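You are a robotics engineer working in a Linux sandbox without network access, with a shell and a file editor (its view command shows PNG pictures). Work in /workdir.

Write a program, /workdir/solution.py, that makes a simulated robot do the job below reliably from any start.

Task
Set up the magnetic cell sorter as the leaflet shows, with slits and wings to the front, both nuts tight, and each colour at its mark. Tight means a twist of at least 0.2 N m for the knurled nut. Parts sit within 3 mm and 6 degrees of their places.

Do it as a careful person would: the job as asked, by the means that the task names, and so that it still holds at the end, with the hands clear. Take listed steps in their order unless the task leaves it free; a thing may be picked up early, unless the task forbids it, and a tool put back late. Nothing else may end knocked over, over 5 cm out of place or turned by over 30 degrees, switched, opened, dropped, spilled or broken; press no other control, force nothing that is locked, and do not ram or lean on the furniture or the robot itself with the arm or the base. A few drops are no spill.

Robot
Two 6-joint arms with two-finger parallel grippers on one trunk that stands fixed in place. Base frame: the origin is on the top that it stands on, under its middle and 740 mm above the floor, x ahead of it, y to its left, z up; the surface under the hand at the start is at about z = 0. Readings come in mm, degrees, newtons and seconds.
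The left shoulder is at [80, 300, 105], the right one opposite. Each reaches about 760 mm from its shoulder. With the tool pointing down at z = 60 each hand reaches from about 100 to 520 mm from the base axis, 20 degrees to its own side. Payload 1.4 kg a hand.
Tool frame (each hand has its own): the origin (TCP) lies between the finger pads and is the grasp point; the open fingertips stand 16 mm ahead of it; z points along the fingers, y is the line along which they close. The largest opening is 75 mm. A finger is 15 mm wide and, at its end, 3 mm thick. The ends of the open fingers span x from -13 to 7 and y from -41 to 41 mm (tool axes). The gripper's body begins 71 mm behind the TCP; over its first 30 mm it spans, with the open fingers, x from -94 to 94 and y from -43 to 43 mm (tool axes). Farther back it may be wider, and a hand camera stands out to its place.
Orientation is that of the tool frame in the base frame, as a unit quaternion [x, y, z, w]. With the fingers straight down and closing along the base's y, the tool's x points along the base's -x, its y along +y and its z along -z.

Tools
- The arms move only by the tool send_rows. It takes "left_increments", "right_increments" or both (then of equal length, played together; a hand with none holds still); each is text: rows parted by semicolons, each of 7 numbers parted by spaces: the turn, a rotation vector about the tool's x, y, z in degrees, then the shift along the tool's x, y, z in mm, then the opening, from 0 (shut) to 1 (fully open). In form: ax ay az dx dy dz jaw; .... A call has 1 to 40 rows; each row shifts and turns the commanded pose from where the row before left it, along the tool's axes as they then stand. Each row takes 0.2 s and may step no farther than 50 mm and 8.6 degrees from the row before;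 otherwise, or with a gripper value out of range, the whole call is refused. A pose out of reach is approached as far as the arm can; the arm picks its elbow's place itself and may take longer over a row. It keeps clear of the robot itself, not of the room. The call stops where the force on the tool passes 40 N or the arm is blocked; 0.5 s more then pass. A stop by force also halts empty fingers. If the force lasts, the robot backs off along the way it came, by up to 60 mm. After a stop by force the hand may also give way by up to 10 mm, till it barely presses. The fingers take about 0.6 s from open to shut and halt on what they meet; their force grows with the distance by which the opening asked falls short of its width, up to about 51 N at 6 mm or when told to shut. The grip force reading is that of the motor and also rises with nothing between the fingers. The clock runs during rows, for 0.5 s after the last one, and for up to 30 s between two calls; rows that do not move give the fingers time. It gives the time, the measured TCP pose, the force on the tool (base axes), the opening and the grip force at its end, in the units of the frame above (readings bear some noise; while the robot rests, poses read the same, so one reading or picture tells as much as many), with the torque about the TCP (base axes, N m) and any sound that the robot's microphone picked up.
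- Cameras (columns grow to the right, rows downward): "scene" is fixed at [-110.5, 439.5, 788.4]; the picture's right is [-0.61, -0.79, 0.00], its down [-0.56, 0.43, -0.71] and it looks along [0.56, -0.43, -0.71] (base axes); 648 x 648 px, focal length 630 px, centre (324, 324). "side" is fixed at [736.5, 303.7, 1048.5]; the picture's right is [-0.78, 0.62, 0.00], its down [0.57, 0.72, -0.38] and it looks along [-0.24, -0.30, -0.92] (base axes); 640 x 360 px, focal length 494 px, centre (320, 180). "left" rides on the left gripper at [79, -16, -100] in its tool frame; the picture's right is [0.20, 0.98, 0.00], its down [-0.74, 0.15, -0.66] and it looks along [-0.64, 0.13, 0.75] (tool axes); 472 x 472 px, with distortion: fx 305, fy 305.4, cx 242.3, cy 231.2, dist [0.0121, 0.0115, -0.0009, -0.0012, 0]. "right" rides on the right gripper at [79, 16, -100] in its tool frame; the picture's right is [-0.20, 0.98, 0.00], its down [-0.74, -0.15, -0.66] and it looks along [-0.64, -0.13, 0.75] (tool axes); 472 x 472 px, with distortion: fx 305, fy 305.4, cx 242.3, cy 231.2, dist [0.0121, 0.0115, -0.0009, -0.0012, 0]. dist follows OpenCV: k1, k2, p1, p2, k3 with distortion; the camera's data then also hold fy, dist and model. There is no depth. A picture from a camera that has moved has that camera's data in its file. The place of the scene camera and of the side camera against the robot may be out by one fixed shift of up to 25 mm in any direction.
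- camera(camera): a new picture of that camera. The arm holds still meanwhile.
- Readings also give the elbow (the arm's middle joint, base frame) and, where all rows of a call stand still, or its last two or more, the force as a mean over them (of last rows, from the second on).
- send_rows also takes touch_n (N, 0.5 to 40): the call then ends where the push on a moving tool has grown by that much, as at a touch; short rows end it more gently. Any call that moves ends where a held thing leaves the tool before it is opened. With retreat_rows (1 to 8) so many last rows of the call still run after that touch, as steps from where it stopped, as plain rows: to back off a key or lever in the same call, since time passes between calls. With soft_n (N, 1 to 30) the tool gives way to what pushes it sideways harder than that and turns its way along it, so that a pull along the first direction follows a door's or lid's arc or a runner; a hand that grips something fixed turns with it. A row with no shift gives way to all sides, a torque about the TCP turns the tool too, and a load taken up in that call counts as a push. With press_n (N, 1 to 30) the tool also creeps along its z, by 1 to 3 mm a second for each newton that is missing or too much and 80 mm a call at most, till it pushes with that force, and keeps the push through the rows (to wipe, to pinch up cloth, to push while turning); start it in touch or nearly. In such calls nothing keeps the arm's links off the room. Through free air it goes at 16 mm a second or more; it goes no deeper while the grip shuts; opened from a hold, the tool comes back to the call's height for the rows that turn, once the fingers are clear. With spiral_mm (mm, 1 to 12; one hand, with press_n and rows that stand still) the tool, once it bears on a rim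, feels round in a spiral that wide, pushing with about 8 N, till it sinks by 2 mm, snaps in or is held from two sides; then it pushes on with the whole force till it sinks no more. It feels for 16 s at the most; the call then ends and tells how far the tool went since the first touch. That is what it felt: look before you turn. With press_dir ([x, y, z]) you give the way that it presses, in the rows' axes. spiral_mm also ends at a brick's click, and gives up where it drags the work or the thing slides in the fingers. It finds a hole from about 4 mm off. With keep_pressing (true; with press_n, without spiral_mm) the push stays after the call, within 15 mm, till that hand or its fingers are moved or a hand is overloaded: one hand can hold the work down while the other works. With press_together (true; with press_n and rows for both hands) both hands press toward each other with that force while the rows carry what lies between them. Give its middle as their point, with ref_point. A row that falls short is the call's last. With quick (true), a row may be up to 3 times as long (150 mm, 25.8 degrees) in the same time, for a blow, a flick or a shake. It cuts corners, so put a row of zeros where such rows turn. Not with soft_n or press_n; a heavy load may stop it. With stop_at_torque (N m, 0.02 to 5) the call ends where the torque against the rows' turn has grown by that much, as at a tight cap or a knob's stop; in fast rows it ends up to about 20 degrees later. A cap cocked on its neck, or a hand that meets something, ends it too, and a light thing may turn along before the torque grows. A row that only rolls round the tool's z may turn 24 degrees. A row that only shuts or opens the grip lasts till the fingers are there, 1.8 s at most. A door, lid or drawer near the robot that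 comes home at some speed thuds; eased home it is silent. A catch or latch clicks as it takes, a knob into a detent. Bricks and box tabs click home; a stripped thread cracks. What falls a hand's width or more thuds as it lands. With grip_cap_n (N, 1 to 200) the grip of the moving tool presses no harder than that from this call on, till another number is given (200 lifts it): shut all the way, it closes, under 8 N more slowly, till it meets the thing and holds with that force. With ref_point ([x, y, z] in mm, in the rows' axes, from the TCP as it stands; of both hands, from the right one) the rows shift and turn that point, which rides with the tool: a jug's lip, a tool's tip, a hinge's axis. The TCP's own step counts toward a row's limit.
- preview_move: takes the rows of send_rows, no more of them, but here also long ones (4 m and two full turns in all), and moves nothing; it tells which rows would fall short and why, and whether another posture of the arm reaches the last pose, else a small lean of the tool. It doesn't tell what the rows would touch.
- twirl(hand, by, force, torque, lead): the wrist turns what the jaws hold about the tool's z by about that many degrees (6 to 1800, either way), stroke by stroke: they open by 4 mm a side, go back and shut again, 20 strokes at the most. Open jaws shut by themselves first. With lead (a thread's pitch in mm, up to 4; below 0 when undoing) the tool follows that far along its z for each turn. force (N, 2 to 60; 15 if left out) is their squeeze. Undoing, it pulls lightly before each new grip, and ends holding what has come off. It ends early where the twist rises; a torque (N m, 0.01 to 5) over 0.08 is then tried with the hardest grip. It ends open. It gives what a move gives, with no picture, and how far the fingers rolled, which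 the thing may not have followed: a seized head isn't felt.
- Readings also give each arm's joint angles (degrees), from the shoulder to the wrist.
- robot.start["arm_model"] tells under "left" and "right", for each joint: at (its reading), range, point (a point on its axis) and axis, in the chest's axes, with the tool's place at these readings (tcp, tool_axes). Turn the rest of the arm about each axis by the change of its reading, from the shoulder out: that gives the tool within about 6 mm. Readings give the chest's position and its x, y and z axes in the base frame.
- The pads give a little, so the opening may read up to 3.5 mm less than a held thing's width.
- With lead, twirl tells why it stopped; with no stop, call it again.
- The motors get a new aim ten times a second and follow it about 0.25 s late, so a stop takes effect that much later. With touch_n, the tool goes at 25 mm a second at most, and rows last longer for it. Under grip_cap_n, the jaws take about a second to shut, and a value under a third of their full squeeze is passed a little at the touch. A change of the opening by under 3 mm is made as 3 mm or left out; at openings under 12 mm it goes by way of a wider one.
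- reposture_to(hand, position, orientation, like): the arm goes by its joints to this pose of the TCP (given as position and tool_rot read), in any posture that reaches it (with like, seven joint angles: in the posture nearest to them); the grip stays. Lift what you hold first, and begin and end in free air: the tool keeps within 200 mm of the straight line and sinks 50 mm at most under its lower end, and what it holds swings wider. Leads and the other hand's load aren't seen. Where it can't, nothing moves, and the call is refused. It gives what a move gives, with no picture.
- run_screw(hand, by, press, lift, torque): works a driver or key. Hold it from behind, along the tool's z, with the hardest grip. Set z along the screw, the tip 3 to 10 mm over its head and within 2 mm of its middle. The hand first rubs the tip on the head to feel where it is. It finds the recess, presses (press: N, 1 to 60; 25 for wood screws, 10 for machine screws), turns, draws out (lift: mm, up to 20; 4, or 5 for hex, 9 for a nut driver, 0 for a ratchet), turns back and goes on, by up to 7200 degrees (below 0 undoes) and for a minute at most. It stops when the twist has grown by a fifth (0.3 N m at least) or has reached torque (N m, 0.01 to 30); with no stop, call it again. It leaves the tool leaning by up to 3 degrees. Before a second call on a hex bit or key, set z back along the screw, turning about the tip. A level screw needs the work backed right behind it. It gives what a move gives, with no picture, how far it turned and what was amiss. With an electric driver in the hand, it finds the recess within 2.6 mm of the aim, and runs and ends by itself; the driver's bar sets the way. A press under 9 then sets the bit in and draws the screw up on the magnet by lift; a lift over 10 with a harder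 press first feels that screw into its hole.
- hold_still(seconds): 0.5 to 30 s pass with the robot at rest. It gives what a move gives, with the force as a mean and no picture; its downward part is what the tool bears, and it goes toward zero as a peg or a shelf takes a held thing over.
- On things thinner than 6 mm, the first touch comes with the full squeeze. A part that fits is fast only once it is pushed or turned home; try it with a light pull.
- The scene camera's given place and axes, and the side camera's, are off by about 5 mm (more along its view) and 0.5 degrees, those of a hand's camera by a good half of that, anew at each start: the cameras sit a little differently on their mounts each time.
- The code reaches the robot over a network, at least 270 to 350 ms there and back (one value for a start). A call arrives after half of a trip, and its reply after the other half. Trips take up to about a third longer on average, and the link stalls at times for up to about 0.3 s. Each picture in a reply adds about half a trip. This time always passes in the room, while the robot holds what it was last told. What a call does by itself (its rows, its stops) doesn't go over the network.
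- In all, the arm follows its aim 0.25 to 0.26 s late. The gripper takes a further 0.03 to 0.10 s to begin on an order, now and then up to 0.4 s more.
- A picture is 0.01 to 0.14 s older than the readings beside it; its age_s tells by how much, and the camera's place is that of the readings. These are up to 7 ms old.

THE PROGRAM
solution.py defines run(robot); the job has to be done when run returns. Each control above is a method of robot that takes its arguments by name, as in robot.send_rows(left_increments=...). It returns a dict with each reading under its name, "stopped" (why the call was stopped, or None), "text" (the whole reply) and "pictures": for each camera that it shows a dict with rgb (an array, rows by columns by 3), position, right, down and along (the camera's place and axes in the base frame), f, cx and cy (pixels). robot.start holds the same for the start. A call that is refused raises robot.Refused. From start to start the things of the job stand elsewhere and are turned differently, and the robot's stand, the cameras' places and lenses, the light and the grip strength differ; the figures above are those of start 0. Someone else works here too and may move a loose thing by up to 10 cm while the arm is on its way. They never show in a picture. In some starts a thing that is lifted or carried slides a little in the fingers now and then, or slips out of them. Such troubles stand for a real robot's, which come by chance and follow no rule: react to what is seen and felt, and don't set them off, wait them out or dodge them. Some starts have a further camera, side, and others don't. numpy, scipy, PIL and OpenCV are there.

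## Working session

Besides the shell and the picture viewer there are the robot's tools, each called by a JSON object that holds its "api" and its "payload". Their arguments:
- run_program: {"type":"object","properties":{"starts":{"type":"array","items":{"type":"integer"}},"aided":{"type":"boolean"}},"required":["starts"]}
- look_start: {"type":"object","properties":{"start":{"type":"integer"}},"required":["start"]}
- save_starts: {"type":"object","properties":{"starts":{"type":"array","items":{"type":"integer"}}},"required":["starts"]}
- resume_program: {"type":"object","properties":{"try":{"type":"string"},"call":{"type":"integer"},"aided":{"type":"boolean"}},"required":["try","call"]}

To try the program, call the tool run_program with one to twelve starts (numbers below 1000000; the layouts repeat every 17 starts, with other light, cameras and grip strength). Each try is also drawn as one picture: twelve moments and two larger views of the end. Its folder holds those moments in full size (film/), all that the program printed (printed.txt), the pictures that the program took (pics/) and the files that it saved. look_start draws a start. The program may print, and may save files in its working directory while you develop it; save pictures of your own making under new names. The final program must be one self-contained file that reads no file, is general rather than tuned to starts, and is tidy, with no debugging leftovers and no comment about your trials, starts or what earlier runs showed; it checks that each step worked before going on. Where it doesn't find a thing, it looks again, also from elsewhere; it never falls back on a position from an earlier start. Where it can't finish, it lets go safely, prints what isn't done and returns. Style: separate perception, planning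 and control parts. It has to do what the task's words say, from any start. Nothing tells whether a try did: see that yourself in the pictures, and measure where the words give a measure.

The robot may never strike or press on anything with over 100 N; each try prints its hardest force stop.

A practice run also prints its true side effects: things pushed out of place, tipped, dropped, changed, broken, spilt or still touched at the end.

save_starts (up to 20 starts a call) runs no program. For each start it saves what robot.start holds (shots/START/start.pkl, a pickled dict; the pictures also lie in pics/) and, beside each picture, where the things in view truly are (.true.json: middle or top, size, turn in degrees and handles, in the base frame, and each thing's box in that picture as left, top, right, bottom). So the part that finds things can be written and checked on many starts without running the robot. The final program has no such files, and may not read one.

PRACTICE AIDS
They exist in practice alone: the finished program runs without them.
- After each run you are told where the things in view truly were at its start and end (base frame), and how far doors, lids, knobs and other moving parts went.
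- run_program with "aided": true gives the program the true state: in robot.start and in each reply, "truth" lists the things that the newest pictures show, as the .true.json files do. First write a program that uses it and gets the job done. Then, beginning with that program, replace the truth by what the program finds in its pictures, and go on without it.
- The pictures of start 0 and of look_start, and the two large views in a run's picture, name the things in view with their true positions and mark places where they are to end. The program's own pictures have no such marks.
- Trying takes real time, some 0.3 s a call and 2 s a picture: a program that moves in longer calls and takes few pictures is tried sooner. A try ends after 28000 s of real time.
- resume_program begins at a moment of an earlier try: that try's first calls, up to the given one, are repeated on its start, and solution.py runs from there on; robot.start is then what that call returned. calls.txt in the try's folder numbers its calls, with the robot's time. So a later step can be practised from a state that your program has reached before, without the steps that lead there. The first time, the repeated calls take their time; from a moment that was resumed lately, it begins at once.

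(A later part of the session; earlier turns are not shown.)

```bash
cd /workdir; wc -l src/*.py dev/*.py; cat src/a_kin.py
```

```text
   213 src/a_kin.py
   161 src/b_shape.py
   158 src/c_parts.py
   114 src/d_picture.py
   474 src/e_world.py
   335 src/f_find.py
   167 src/g_room.py
   201 src/h_grips.py
   109 src/i_rake.py
   274 src/j_stand.py
   153 src/m_drive.py
     7 dev/cache.py
    40 dev/cal1.py
    75 dev/cal2.py
    57 dev/cal_common.py
    22 dev/col.py
    79 dev/common.py
    38 dev/devlib.py
    48 dev/dims.py
    34 dev/e1.py
    38 dev/e2.py
    25 dev/e3.py
    37 dev/e4.py
    22 dev/e5.py
    22 dev/err1.py
    36 dev/err2.py
    46 dev/fing.py
    18 dev/fitkin.py
     9 dev/fr1.py
   112 dev/kit.py
    24 dev/kp.py
    29 dev/layouts.py
    24 dev/m1.py
    24 dev/m2.py
    13 dev/mont.py
     9 dev/off.py
    16 dev/plan.py
    12 dev/prior.py
     6 dev/sv.py
    17 dev/t1.py
     7 dev/t2.py
    18 dev/t_kin.py
     4 dev/tri.py
    22 dev/x1.py
    14 dev/x10.py
    12 dev/x2.py
    15 dev/x3.py
     9 dev/x4.py
    12 dev/x5.py
    14 dev/x6.py
    14 dev/x7.py
    18 dev/x8.py
    14 dev/x9.py
    12 dev/zoom.py
  3483 total
from functools import cached_property, lru_cache
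from itertools import product
from typing import NamedTuple

import cv2
import numpy as np
from scipy.ndimage import map_coordinates
from scipy.optimize import linear_sum_assignment
from scipy.sparse.csgraph import dijkstra
from scipy.spatial import ConvexHull
from scipy.spatial.transform import Rotation as Rot

UP = np.array([0.0, 0.0, 1.0])
HANDS = ("left", "right")


# ---------------------------------------------------------------- geometry

def unit(v):
    v = np.asarray(v, float)
    return v / np.linalg.norm(v, axis=-1, keepdims=True)


def wrap(deg):
    return (deg + 180.0) % 360.0 - 180.0


def axis_rot(axis, deg):
    """Rotation matrices about the coordinate axis 0, 1 or 2."""
    a = np.radians(np.asarray(deg, float))
    i, j = (axis + 1) % 3, (axis + 2) % 3
    R = np.zeros(a.shape + (3, 3))
    R[..., axis, axis] = 1.0
    R[..., i, i] = R[..., j, j] = np.cos(a)
    R[..., j, i] = np.sin(a)
    R[..., i, j] = -np.sin(a)
    return R


def pose(R=None, p=(0.0, 0.0, 0.0)):
    """Homogeneous transforms; broadcasts over leading axes."""
    R = np.eye(3) if R is None else np.asarray(R, float)
    p = np.asarray(p, float)
    T = np.zeros(np.broadcast_shapes(R.shape[:-2], p.shape[:-1]) + (4, 4))
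    T[..., :3, :3] = R
    T[..., :3, 3] = p
    T[..., 3, 3] = 1.0
    return T


def flat_pose(x, y, yaw, z=0.0):
    return pose(axis_rot(2, yaw), (x, y, z))


def inv(T):
    Rt = np.swapaxes(T[..., :3, :3], -1, -2)
    return pose(Rt, -(Rt @ T[..., :3, 3:])[..., 0])


def apply(T, pts):
    return np.asarray(pts, float) @ T[:3, :3].T + T[:3, 3]


def carry(T, pts):
    """A list of points under each of many transforms."""
    return pts @ np.swapaxes(T[..., :3, :3], -1, -2) + T[..., None, :3, 3]


def shifted(T, d):
    T = np.array(T, float)
    T[..., :3, 3] += d
    return T


def rotvec(R):
    return np.degrees(cv2.Rodrigues(np.ascontiguousarray(R[:3, :3]))[0].ravel())


def from_rotvec(deg):
    return cv2.Rodrigues(np.radians(np.asarray(deg, float)))[0]


def twist(v):
    return pose(from_rotvec(v[3:]), v[:3])


def untwist(T):
    return np.concatenate([T[:3, 3], rotvec(T)])


def adjoint(T):
    """Carries a small motion (mm, degrees) from the frame T to the frame that T is given in."""
    A = np.zeros((6, 6))
    A[:3, :3] = A[3:, 3:] = T[:3, :3]
    x, y, z = np.radians(T[:3, 3])
    A[:3, 3:] = np.array([[0, -z, y], [z, 0, -x], [-y, x, 0]]) @ T[:3, :3]
    return A


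def yaw_of(T):
    return float(np.degrees(np.arctan2(T[1, 0] - T[0, 1], T[0, 0] + T[1, 1])))


def read_pose(reply, hand):
    return pose(Rot.from_quat(reply[hand + "_tool_rot"]).as_matrix(), reply[hand + "_position"])


def tool_rot(heading, tilt):
    """Tool axes with level jaws, the fingers leaning from straight down toward the heading."""
    return axis_rot(2, heading) @ axis_rot(1, 180.0 - np.asarray(tilt, float))


def blend(A, B, s):
    return pose(A[:3, :3] @ from_rotvec(s * rotvec(A[:3, :3].T @ B[:3, :3])),
                (1 - s) * A[:3, 3] + s * B[:3, 3])


def planar(P):
    """Places on the table are also written as complex numbers, and turns as those of length one."""
    return P[..., 0] + 1j * P[..., 1]


def spatial(place, z=0.0):
    return np.stack(np.broadcast_arrays(np.real(place), np.imag(place), z), -1)


def lying_at(place, turn):
    return pose(axis_rot(2, np.angle(turn, deg=True)), spatial(place))


# -------------------------------------------------------------- kinematics

class Kinematics:
    """One arm. Joints: swing, shoulder, elbow, pitch, yaw, roll, in degrees as read."""

    SHOULDER_OUT, UPPER, FORE, FORE_BEND = 20.0, 264.03, 252.24, 13.76
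    WRIST, HAND, CRANK = 74.0, 166.3, 44.0
    LOW = np.array([-148.0, -88.0, 22.0, -88.0, 20.0, -118.0])
    HIGH = np.array([173.0, 118.0, 172.0, 88.0, 160.0, 118.0])

    def __init__(self, hand):
        self.sign = 1.0 if hand == "right" else -1.0
        self.root = np.array([60.0, -300.0 * self.sign, 105.0])

    def chain(self, q):
        """Shoulder, elbow, pitch joint and yaw joint as points, and the tool pose."""
        q = np.asarray(q, float)
        swing = axis_rot(2, self.sign * q[..., 0])
        shoulder = self.root + self.SHOULDER_OUT * swing[..., :, 0]
        elbow = shoulder + self.UPPER * (swing @ axis_rot(1, q[..., 1]))[..., :, 2]
        pitch = elbow + self.FORE * (swing @ axis_rot(1, q[..., 1] + q[..., 2] - self.FORE_BEND))[..., :, 2]
        R = swing @ axis_rot(1, q[..., 1] + q[..., 2] + q[..., 3])
        yaw = pitch + self.WRIST * R[..., :, 2]
        R = R @ axis_rot(0, self.sign * (q[..., 4] - 90.0)) @ axis_rot(2, self.sign * q[..., 5])
        return shoulder, elbow, pitch, yaw, pose(R, yaw + self.HAND * R[..., :, 2] + self.CRANK * R[..., :, 0])

    def forward(self, q):
        return self.chain(q)[4]

    def axes(self, q):
        """A point on each joint's axis, the axes' directions, and the tool pose."""
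        shoulder, elbow, pitch, yaw, T = self.chain(q)
        level = axis_rot(2, self.sign * q[0])[:, 1]
        across = np.cross(level, (yaw - pitch) / self.WRIST)
        return (np.array([self.root, shoulder, elbow, pitch, yaw, yaw]),
                np.array([self.sign * UP, level, level, level, self.sign * across, self.sign * T[:3, 2]]), T)

    def gravity(self, q, load=0.0):
        """Torque of the arm's weight and of a load (kg) about each joint, in N m."""
        at, along, T = self.axes(q)
        middles = np.array([(at[1] + at[2]) / 2, (at[2] + at[3]) / 2, (at[3] + 3 * at[4]) / 4,
                            apply(T, (-40.0, 0.0, -106.0)), T[:3, 3]])
        borne = np.array([1.47, 0.98, 0.47, 1.0, load]) * (np.array([1, 2, 3, 5, 5]) >= np.arange(6)[:, None])
        lever = borne @ middles - borne.sum(1)[:, None] * at
        return 9.81e-3 * (lever[:, 0] * along[:, 1] - lever[:, 1] * along[:, 0])

    def inverse(self, T):
        """Joint angles, and the least room in degrees to a limit (negative: out of reach)."""
        R = T[..., :3, :3]
        w = T[..., :3, 3] - self.HAND * R[..., :, 2] - self.CRANK * R[..., :, 0] - self.root
        swing = np.degrees(np.arctan2(w[..., 1], w[..., 0]))
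        L = axis_rot(2, -swing) @ R
        total = np.degrees(np.arctan2(L[..., 0, 2], L[..., 2, 2]))
        total = np.where(total < -45.0, total + 360.0, total)
        yaw = -np.degrees(np.arcsin(np.clip(L[..., 1, 2], -1, 1)))
        roll = np.degrees(np.arctan2(L[..., 1, 0], L[..., 1, 1]))
        r = np.hypot(w[..., 0], w[..., 1]) - self.SHOULDER_OUT - self.WRIST * np.sin(np.radians(total))
        h = w[..., 2] - self.WRIST * np.cos(np.radians(total))
        d = np.hypot(r, h)
        bend = np.arccos(np.clip((d * d - self.UPPER ** 2 - self.FORE ** 2) / (2 * self.UPPER * self.FORE), -1, 1))
        shoulder = np.degrees(np.arctan2(r, h) - np.arctan2(self.FORE * np.sin(bend), self.UPPER + self.FORE * np.cos(bend)))
        elbow = np.degrees(bend) + self.FORE_BEND
        q = np.stack([self.sign * swing, shoulder, elbow, total - shoulder - elbow,
                      90.0 + self.sign * yaw, self.sign * roll], -1)
        return q, self.room(q)

    def room(self, q):
        return np.minimum(q - self.LOW, self.HIGH - q).min(-1)

    RADII = np.array([50, 55, 42, 42, 42, 42, 50, 45, 40, 40, 40, 40, 42, 38, 42, 33, 33, 48, 48, 30, 22, 22.0])
    STATIC, LIMB, WRIST_ON = slice(0, 6), slice(2, 17), slice(13, None)

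    def spheres(self, q):
        """Middles of the spheres (of RADII) that cover the arm from its foot to its fingers, and the tool pose."""
        shoulder, elbow, pitch, yaw, T = self.chain(q)
        level = axis_rot(2, self.sign * np.asarray(q)[..., 0])[..., :, 1]
        bend = elbow + 0.057 * (pitch - elbow) + 0.231 * np.cross(pitch - elbow, level)
        motor = yaw + 68.0 * np.cross(yaw - pitch, level) / self.WRIST
        hand = np.array([(-44, 0, -135), (-44, 0, -100), (-41, -32, -72), (-41, 32, -72), (-12, 0, -20),
                         (35, 9 * self.sign, -121), (86, 17.5 * self.sign, -108)], float)
        points = ([shoulder * (1, 1, 0.35)] + [shoulder + s * (elbow - shoulder) for s in np.linspace(0, 1, 6)]
                  + [bend + s * (pitch - bend) for s in np.linspace(0, 1, 6)] + [yaw, motor])
        return np.concatenate([np.stack(points, -2), carry(T, hand)], -2), T
```

```bash
cd /workdir; cat src/b_shape.py src/c_parts.py
```

```text
# ------------------------------------------------------------ shape models

TONES = {
    "red": (1.0, -0.5, -0.5), "purple": (0.3, -1.0, 0.7), "green": (-0.6, 1.0, -0.4),
    "blue": (-0.9, -0.1, 1.0), "orange": (1.0, -0.1, -0.9), "yellow": (0.6, 0.4, -1.0),
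    "brass": (0.7, 0.3, -1.0), "dark": (-0.33, -0.34, -0.33), "light": (0.33, 0.34, 0.33),
    "any": (0.0, 0.0, 0.0),
}


class Shape:
    """Solids for hiding and clearance, and the outlines that a camera sees of them.

    An outline point is a row of: place, tangent, outward direction, tone of the inner side, weight.
    """

    STEP = 2.5

    def __init__(self):
        self.hulls, self.drums, self.cones, self.solids = [], [], [], []
        self.corners, self._ball = np.zeros((0, 3)), None
        self.points, self.front, self.back = np.zeros((0, 13)), np.zeros((0, 3)), np.zeros((0, 3))

    def _add(self, P, along, out, tone, weight, front, back):
        n = len(P)
        full = lambda v: np.broadcast_to(np.asarray(v, float), (n, 3))
        rows = np.hstack([P, full(along), full(out), full(TONES[tone]), np.full((n, 1), weight)])
        self.points = np.vstack([self.points, rows])
        self.front = np.vstack([self.front, full(front)])
        self.back = np.vstack([self.back, full(back)])

    def line(self, a, b, out, tone, front=(0, 0, 0), back=(0, 0, 0), weight=1.0, trim=1.2):
        """An edge that shows while the face `front` looks at the camera and the face `back` does not."""
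        a, b = np.array(a, float), np.array(b, float)
        length = np.linalg.norm(b - a)
        s = np.linspace(trim, length - trim, max(2, int(length / self.STEP)))[:, None]
        self._add(a + s * (b - a) / length, (b - a) / length, out, tone, weight, front, back)

    def patch(self, lo, hi, z, tone, weight=1.0, sides="xXyY"):
        (x0, y0), (x1, y1) = lo, hi
        for side, a, b, out in (("y", (x0, y0), (x1, y0), (0, -1, 0)), ("Y", (x0, y1), (x1, y1), (0, 1, 0)),
                                ("x", (x0, y0), (x0, y1), (-1, 0, 0)), ("X", (x1, y0), (x1, y1), (1, 0, 0))):
            if side in sides:
                self.line((*a, z), (*b, z), out, tone, front=UP, weight=weight)

    def ring(self, x, y, z, r, tone, weight=1.0, front=UP, back=None, out=None):
        """A level circle; `front`, `back` and `out` may be "wall" for the outward radial direction."""
        a = np.linspace(0, 2 * np.pi, max(12, int(4 * np.pi * r / self.STEP)), endpoint=False)
        radial = np.stack([np.cos(a), np.sin(a), 0 * a], 1)
        pick = lambda v, default: radial if isinstance(v, str) else default if v is None else v
        self._add(radial * r + (x, y, z), np.cross(UP, radial), pick(out, radial), tone, weight,
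                  pick(front, (0, 0, 0)), pick(back, (0, 0, 0)))

    def hull(self, corners):
        """A convex solid."""
        self.hulls.append(self._solid(corners))

    def _solid(self, corners):
        planes = np.unique(ConvexHull(corners).equations.round(4), axis=0)
        self.solids.append((np.array(corners, float), planes))
        self.corners = np.vstack([self.corners, corners])
        return planes

    def box(self, lo, hi, tone=None, weight=1.0, foot=1.0, trim=1.2):
        ends = np.array([lo, hi], float)
        self.hull([(x, y, z) for x in ends[:, 0] for y in ends[:, 1] for z in ends[:, 2]])
        if tone is None:
            return
        for k in range(3):
            i, j = (k + 1) % 3, (k + 2) % 3
            for si in (0, 1):
                for sj in (0, 1):
                    a, b = ends.copy()
                    a[i] = b[i] = ends[si, i]
                    a[j] = b[j] = ends[sj, j]
                    ni, nj = np.eye(3)[i] * (2 * si - 1), np.eye(3)[j] * (2 * sj - 1)
                    w = weight * (foot if min(ni[2], nj[2]) < 0 else 1.0)
                    if w > 0:
                        self.line(a, b, ni + nj, tone, ni, nj, w, trim)
                        self.line(a, b, ni + nj, tone, nj, ni, w, trim)

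    def drum(self, x, y, z0, z1, r, tone=None, weight=1.0, top=1.0, foot=1.0):
        """An upright cylinder."""
        self.drums.append((x, y, z0, z1, r))
        self._solid([(x + 1.03 * r * np.cos(a), y + 1.03 * r * np.sin(a), z)
                     for a in np.radians(np.arange(0, 360, 30)) for z in (z0, z1)])
        if tone is None:
            return
        self.cones.append((x, y, z0, z1, r, TONES[tone], weight))
        for z, face, w in ((z1, UP, top), (z0, -UP, foot)):
            if w > 0:
                self.ring(x, y, z, r, tone, weight * w, front=face, back="wall")
                self.ring(x, y, z, r, tone, weight * w, front="wall", back=face, out=face)

    def ball(self):
        """Middle and radius of a sphere round the solids."""
        if self._ball is None:
            middle = (self.corners.min(0) + self.corners.max(0)) / 2
            self._ball = middle, np.linalg.norm(self.corners - middle, axis=1).max()
        return self._ball

    def skin(self, spacing):
        """Points on the solids' surfaces, about this far apart."""
        found = []
        for corners, _ in self.solids:
            for a, b, c in corners[ConvexHull(corners).simplices]:
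                n = int(2 * max(np.linalg.norm(b - a), np.linalg.norm(c - a), np.linalg.norm(c - b)) / spacing) + 1
                i, j = np.nonzero(np.add.outer(np.arange(n + 1), np.arange(n + 1)) <= n)
                found.append(a + np.outer(i, b - a) / n + np.outer(j, c - a) / n)
        points = np.vstack([self.corners] + found)
        return points[np.unique((points / spacing).round(), axis=0, return_index=True)[1]]

    def outline(self, eye):
        """The outline points that face a camera at `eye`, in the shape's frame."""
        view = eye - self.points[:, :3]
        dist = np.linalg.norm(view, axis=1)
        shown = ((view * self.front).sum(1) > 0.06 * dist) | ~self.front.any(1)
        rows = [self.points[shown & ((view * self.back).sum(1) <= 0)]]
        for x, y, z0, z1, r, tone, weight in self.cones:
            d = np.hypot(eye[0] - x, eye[1] - y)
            if d < 2 * r:
                continue
            z = np.linspace(z0 + 1, z1 - 1, max(3, int((z1 - z0) / self.STEP)))
            for side in (-1, 1):
                a = np.arctan2(eye[1] - y, eye[0] - x) + side * np.arccos(r / d)
                out = np.array([np.cos(a), np.sin(a), 0.0])
                row = np.tile([x + r * out[0], y + r * out[1], 0, *UP, *out, *tone, weight], (len(z), 1))
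                row[:, 2] = z
                rows.append(row)
        return np.vstack(rows)

    def hides(self, eye, P, grow=0.0):
        """Which of the points lie behind the shape's solids, seen from `eye`."""
        d = P - eye
        d = np.where(np.abs(d) < 1e-9, 1e-9, d)
        hidden = np.zeros(len(P), bool)
        for planes in self.hulls:
            rate = d @ planes[:, :3].T
            t = (grow - planes[:, 3] - planes[:, :3] @ eye) / np.where(np.abs(rate) < 1e-9, 1e-9, rate)
            hidden |= np.where(rate <= -1e-9, t, 0).max(1) < np.where(rate > -1e-9, t, 1).min(1).clip(max=1)
        a = d[:, 0] ** 2 + d[:, 1] ** 2
        for x, y, z0, z1, r in self.drums:
            b = (d[:, 0] * (x - eye[0]) + d[:, 1] * (y - eye[1])) / a
            q = b * b - ((x - eye[0]) ** 2 + (y - eye[1]) ** 2 - (r + grow) ** 2) / a
            half = np.sqrt(np.maximum(q, 0))
            t0, t1 = (z0 - grow - eye[2]) / d[:, 2], (z1 + grow - eye[2]) / d[:, 2]
            near, far = np.maximum(b - half, np.minimum(t0, t1)), np.minimum(b + half, np.maximum(t0, t1))
            hidden |= (q > 0) & (near < far) & (near < 1) & (far > 0)
        return hidden

    def distance(self, P):
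        """Distance of points from the solids, negative inside."""
        best = np.full(P.shape[:-1], np.inf)
        for planes in self.hulls:
            best = np.minimum(best, (P @ planes[:, :3].T + planes[:, 3]).max(-1))
        for x, y, z0, z1, r in self.drums:
            a, b = np.hypot(P[..., 0] - x, P[..., 1] - y) - r, np.maximum(z0 - P[..., 2], P[..., 2] - z1)
            best = np.minimum(best, np.hypot(np.maximum(a, 0), np.maximum(b, 0)) + np.minimum(np.maximum(a, b), 0))
        return best


# ------------------------------------------------------ the sorter's parts
# Each part's frame has its origin in the middle of its underside, z up and the front toward -y.

COLOURS = ("green", "orange", "blue", "yellow")
PITCH, HOLDER_PITCH = 40.0, 44.0
BASE_TOP, FRAME_TOP, SEAT_Y = 12.0, 18.4, -2.5
BAR_HOLE_Y, BAR_SLOT_Y = 10.0, -3.0
POST_X, POST_Y, POST_SHOULDER, POST_TOP = 98.0, 10.4, 112.0, 154.0
RACK_TOP, BAR_TOP, NUT_TOP, TUBE_TOP, COLUMN_TOP, STRAINER_TOP = 36.0, 30.0, 16.0, 75.0, 94.0, 28.0
COLUMN_NECK, STRAINER_NECK, TUBE_SEAT, NUT_START = 45.0, 11.3, 5.5, 148.7


def slot_x(index, pitch=PITCH):
    return (index - 1.5) * pitch


def stand_shape(order=COLOURS):
    s = Shape()
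    s.order = order
    s.box((-117.3, -56.7, 0), (117.3, 56.7, BASE_TOP), "dark", foot=0)
    for i, colour in enumerate(order):
        s.patch((slot_x(i) - 12.3, -48.1), (slot_x(i) + 12.3, -33.5), BASE_TOP + 0.2, colour)
    for x in (-POST_X, POST_X):
        s.drum(x, POST_Y, BASE_TOP, POST_SHOULDER, 6.9, "any", 0.5, top=0.6, foot=0)
        s.drum(x, POST_Y, POST_SHOULDER, POST_TOP, 3.9, "any", 0.5, top=0, foot=0)
    s.patch((-83.8, -26.1), (83.8, 21.2), FRAME_TOP, "light", 0.5)
    s.patch((-79.8, -22.1), (79.8, 17.2), FRAME_TOP, "dark", 0.5)
    return s


def rack_shape():
    s = Shape()
    s.box((-78.1, -18.6, 0), (78.1, 18.6, RACK_TOP), "red", trim=3)
    for i in range(4):
        s.ring(slot_x(i), 0, RACK_TOP, 6.4, "dark")
    return s


def bar_shape():
    s = Shape()
    s.box((-111.2, -17.3, 0), (111.2, 17.3, BAR_TOP), "purple")
    for x in (-POST_X, POST_X):
        s.ring(x, BAR_HOLE_Y, BAR_TOP, 4.3, "dark")
    for i in range(4):
        s.patch((slot_x(i) - 4.5, BAR_SLOT_Y - 4.5), (slot_x(i) + 4.5, BAR_SLOT_Y + 4.5), BAR_TOP, "dark", sides="xXY")
    return s


def nut_shape():
    s = Shape()
    s.drum(0, 0, 5.0, NUT_TOP, 12.7, "brass")
    s.drum(0, 0, 0, 5.0, 8.5, "brass", 0.4, top=0)
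    s.ring(0, 0, NUT_TOP, 4.0, "dark")
    return s


def tube_shape(colour):
    s = Shape()
    s.drum(0, 0, 41.6, 69.3, 5.9, colour, top=0)
    s.ring(0, 0, 69.3, 5.9, colour, front="wall", out=UP)
    s.drum(0, 0, 0, TUBE_TOP, 5.4)
    return s


def column_shape():
    s = Shape()
    s.drum(0, 0, COLUMN_NECK, COLUMN_TOP - 1.5, 7.8, "any", 0.6, top=0, foot=0.5)
    s.drum(0, 0, COLUMN_TOP - 1.5, COLUMN_TOP, 8.8)
    s.ring(0, 0, COLUMN_TOP - 1.5, 8.8, "dark", 0.6, front="wall", back=-UP, out=-UP)
    s.ring(0, 0, COLUMN_TOP, 8.8, "any", 0.4, front=UP, back="wall")
    s.drum(0, 0, 12.0, COLUMN_NECK, 3.85, "dark", top=0, foot=0)
    s.drum(0, 0, 0.0, 6.0, 1.15, "dark", top=0, foot=0)
    s.hull([(x, y, z) for x in (-1.4, 1.4) for y, z in ((0, 11), (0, COLUMN_NECK), (-19.8, COLUMN_NECK), (-19.8, 23))])
    for side in (-1, 1):
        flank, end = (side, 0, 0), (0, -1, 0)
        for front, back in ((flank, end), (end, flank)):
            s.line((1.4 * side, -19.8, 23), (1.4 * side, -19.8, COLUMN_NECK), (side, -1, 0), "any", front, back, 0.6)
    return s


def strainer_shape(colour):
    s = Shape()
    s.drum(0, 0, STRAINER_NECK, STRAINER_TOP, 10.8, colour, foot=0.5)
    s.drum(0, 0, 0, STRAINER_NECK, 5.1, colour, 0.5, top=0)
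    return s


def holder_shape(y0, y1, top, holes=False):
    s = Shape()
    s.box((-87.8, y0, 0), (87.8, y1, top))
    s.patch((-87.8, y0), (87.8, y1), top, "light")
    for i in range(4 if holes else 0):
        s.ring(slot_x(i, HOLDER_PITCH), 0, top, 6.5, "dark", 2.0)
    return s


def on_leaflet(x, up):
    """A place on the leaflet's face, from its distances along and up that face."""
    return np.array([x, 0.5 * up, 2.5 + 0.866 * up])


def leaflet_shape():
    s = Shape()
    s.STEP = 7.0
    s.hull([(x, y, z) for x in (-209, 209) for y, z in ((0, 0), (0, 2.4), (150.5, 263), (191, 0))])
    face, up, along = np.array([0, -0.866, 0.5]), np.array([0, 0.5, 0.866]), np.array([1.0, 0, 0])
    for (x0, u0), (x1, u1), tone, weight in (((-209, 0), (209, 301), "light", 0.7), ((72, 15), (193, 77), "dark", 2.0)):
        for a, b, out in (((x0, u0), (x1, u0), -up), ((x0, u1), (x1, u1), up),
                          ((x0, u0), (x0, u1), -along), ((x1, u0), (x1, u1), along)):
            s.line(on_leaflet(*a), on_leaflet(*b), out, tone, front=face, weight=weight)
    return s


# ------------------------------------------------------- the robot's shape

@lru_cache(maxsize=None)
def gripper_shape(width):
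    """The gripper's solids and its fingers' outline, in the tool frame."""
    s = Shape()
    s.STEP = 1.5
    knuckle = [(6, 0, -12), (-22, 0, -12), (6, 7.7, -12), (-22, 7.7, -12)]
    tip = knuckle + [(6, 0, 15.3), (-7.5, 0, 15.3), (6, 3, 15.3), (-7.5, 3, 15.3)]
    root = knuckle + [(7, 23, -48), (9, 25, -70), (9, 3, -70), (-64, 3, -70), (-64, 25, -70)]
    for side in (-1, 1):
        at = lambda *points: (np.array(points, float) + (0, width / 2, 0)) * (1, side, 1)
        out = np.array([0.0, side, 0.0])
        s.hull(at(*tip))
        s.hull(at(*root))
        s.line(*at((5.58, 2.84, 15.13), (5.49, 7.66, -11.75)), out, "dark", trim=2)
        s.line(*at((5.49, 7.66, -11.75), (5.95, 21.13, -45)), out, "dark", trim=4)
        s.line(*at((-7.03, -0.28, 15.13), (-57.6, 2.64, -42)), -out, "dark", trim=4)
        s.line(*at((5.58, 0.9, 15.13), (5.58, 1.8, 15.13)), UP, "dark", weight=3, trim=0)
    s.box((-87, -max(45, width / 2 + 33), -90), (5, max(45, width / 2 + 33), -62))
    s.drum(-44, 0, -166, -90, 31)
    return s


@lru_cache(maxsize=None)
def trunk_shape():
    s = Shape()
    s.drum(0, 0, 0, 45, 60)
    s.box((-160, -45, 0), (40, 45, 700))
    for y in (-300, 300):
        s.box((22, y - 102, 0), (98, y + 102, 6))
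    return s


def limb_shape(kin, q):
    """The arm from its foot to the wrist, generously."""
    shoulder, elbow, pitch, yaw, T = kin.chain(q)
    joints = [kin.root * (1, 1, 0), shoulder, elbow, pitch, yaw, apply(T, (-kin.CRANK, 0, -130))]
    ball = 48.0 * unit([(x, y, z) for x in (-1, 0, 1) for y in (-1, 0, 1) for z in (-1, 0, 1) if (x + y + z) % 2])
    s = Shape()
    for a, b in zip(joints, joints[1:]):
        s.hull(np.vstack([a + ball, b + ball]))
    return s
```

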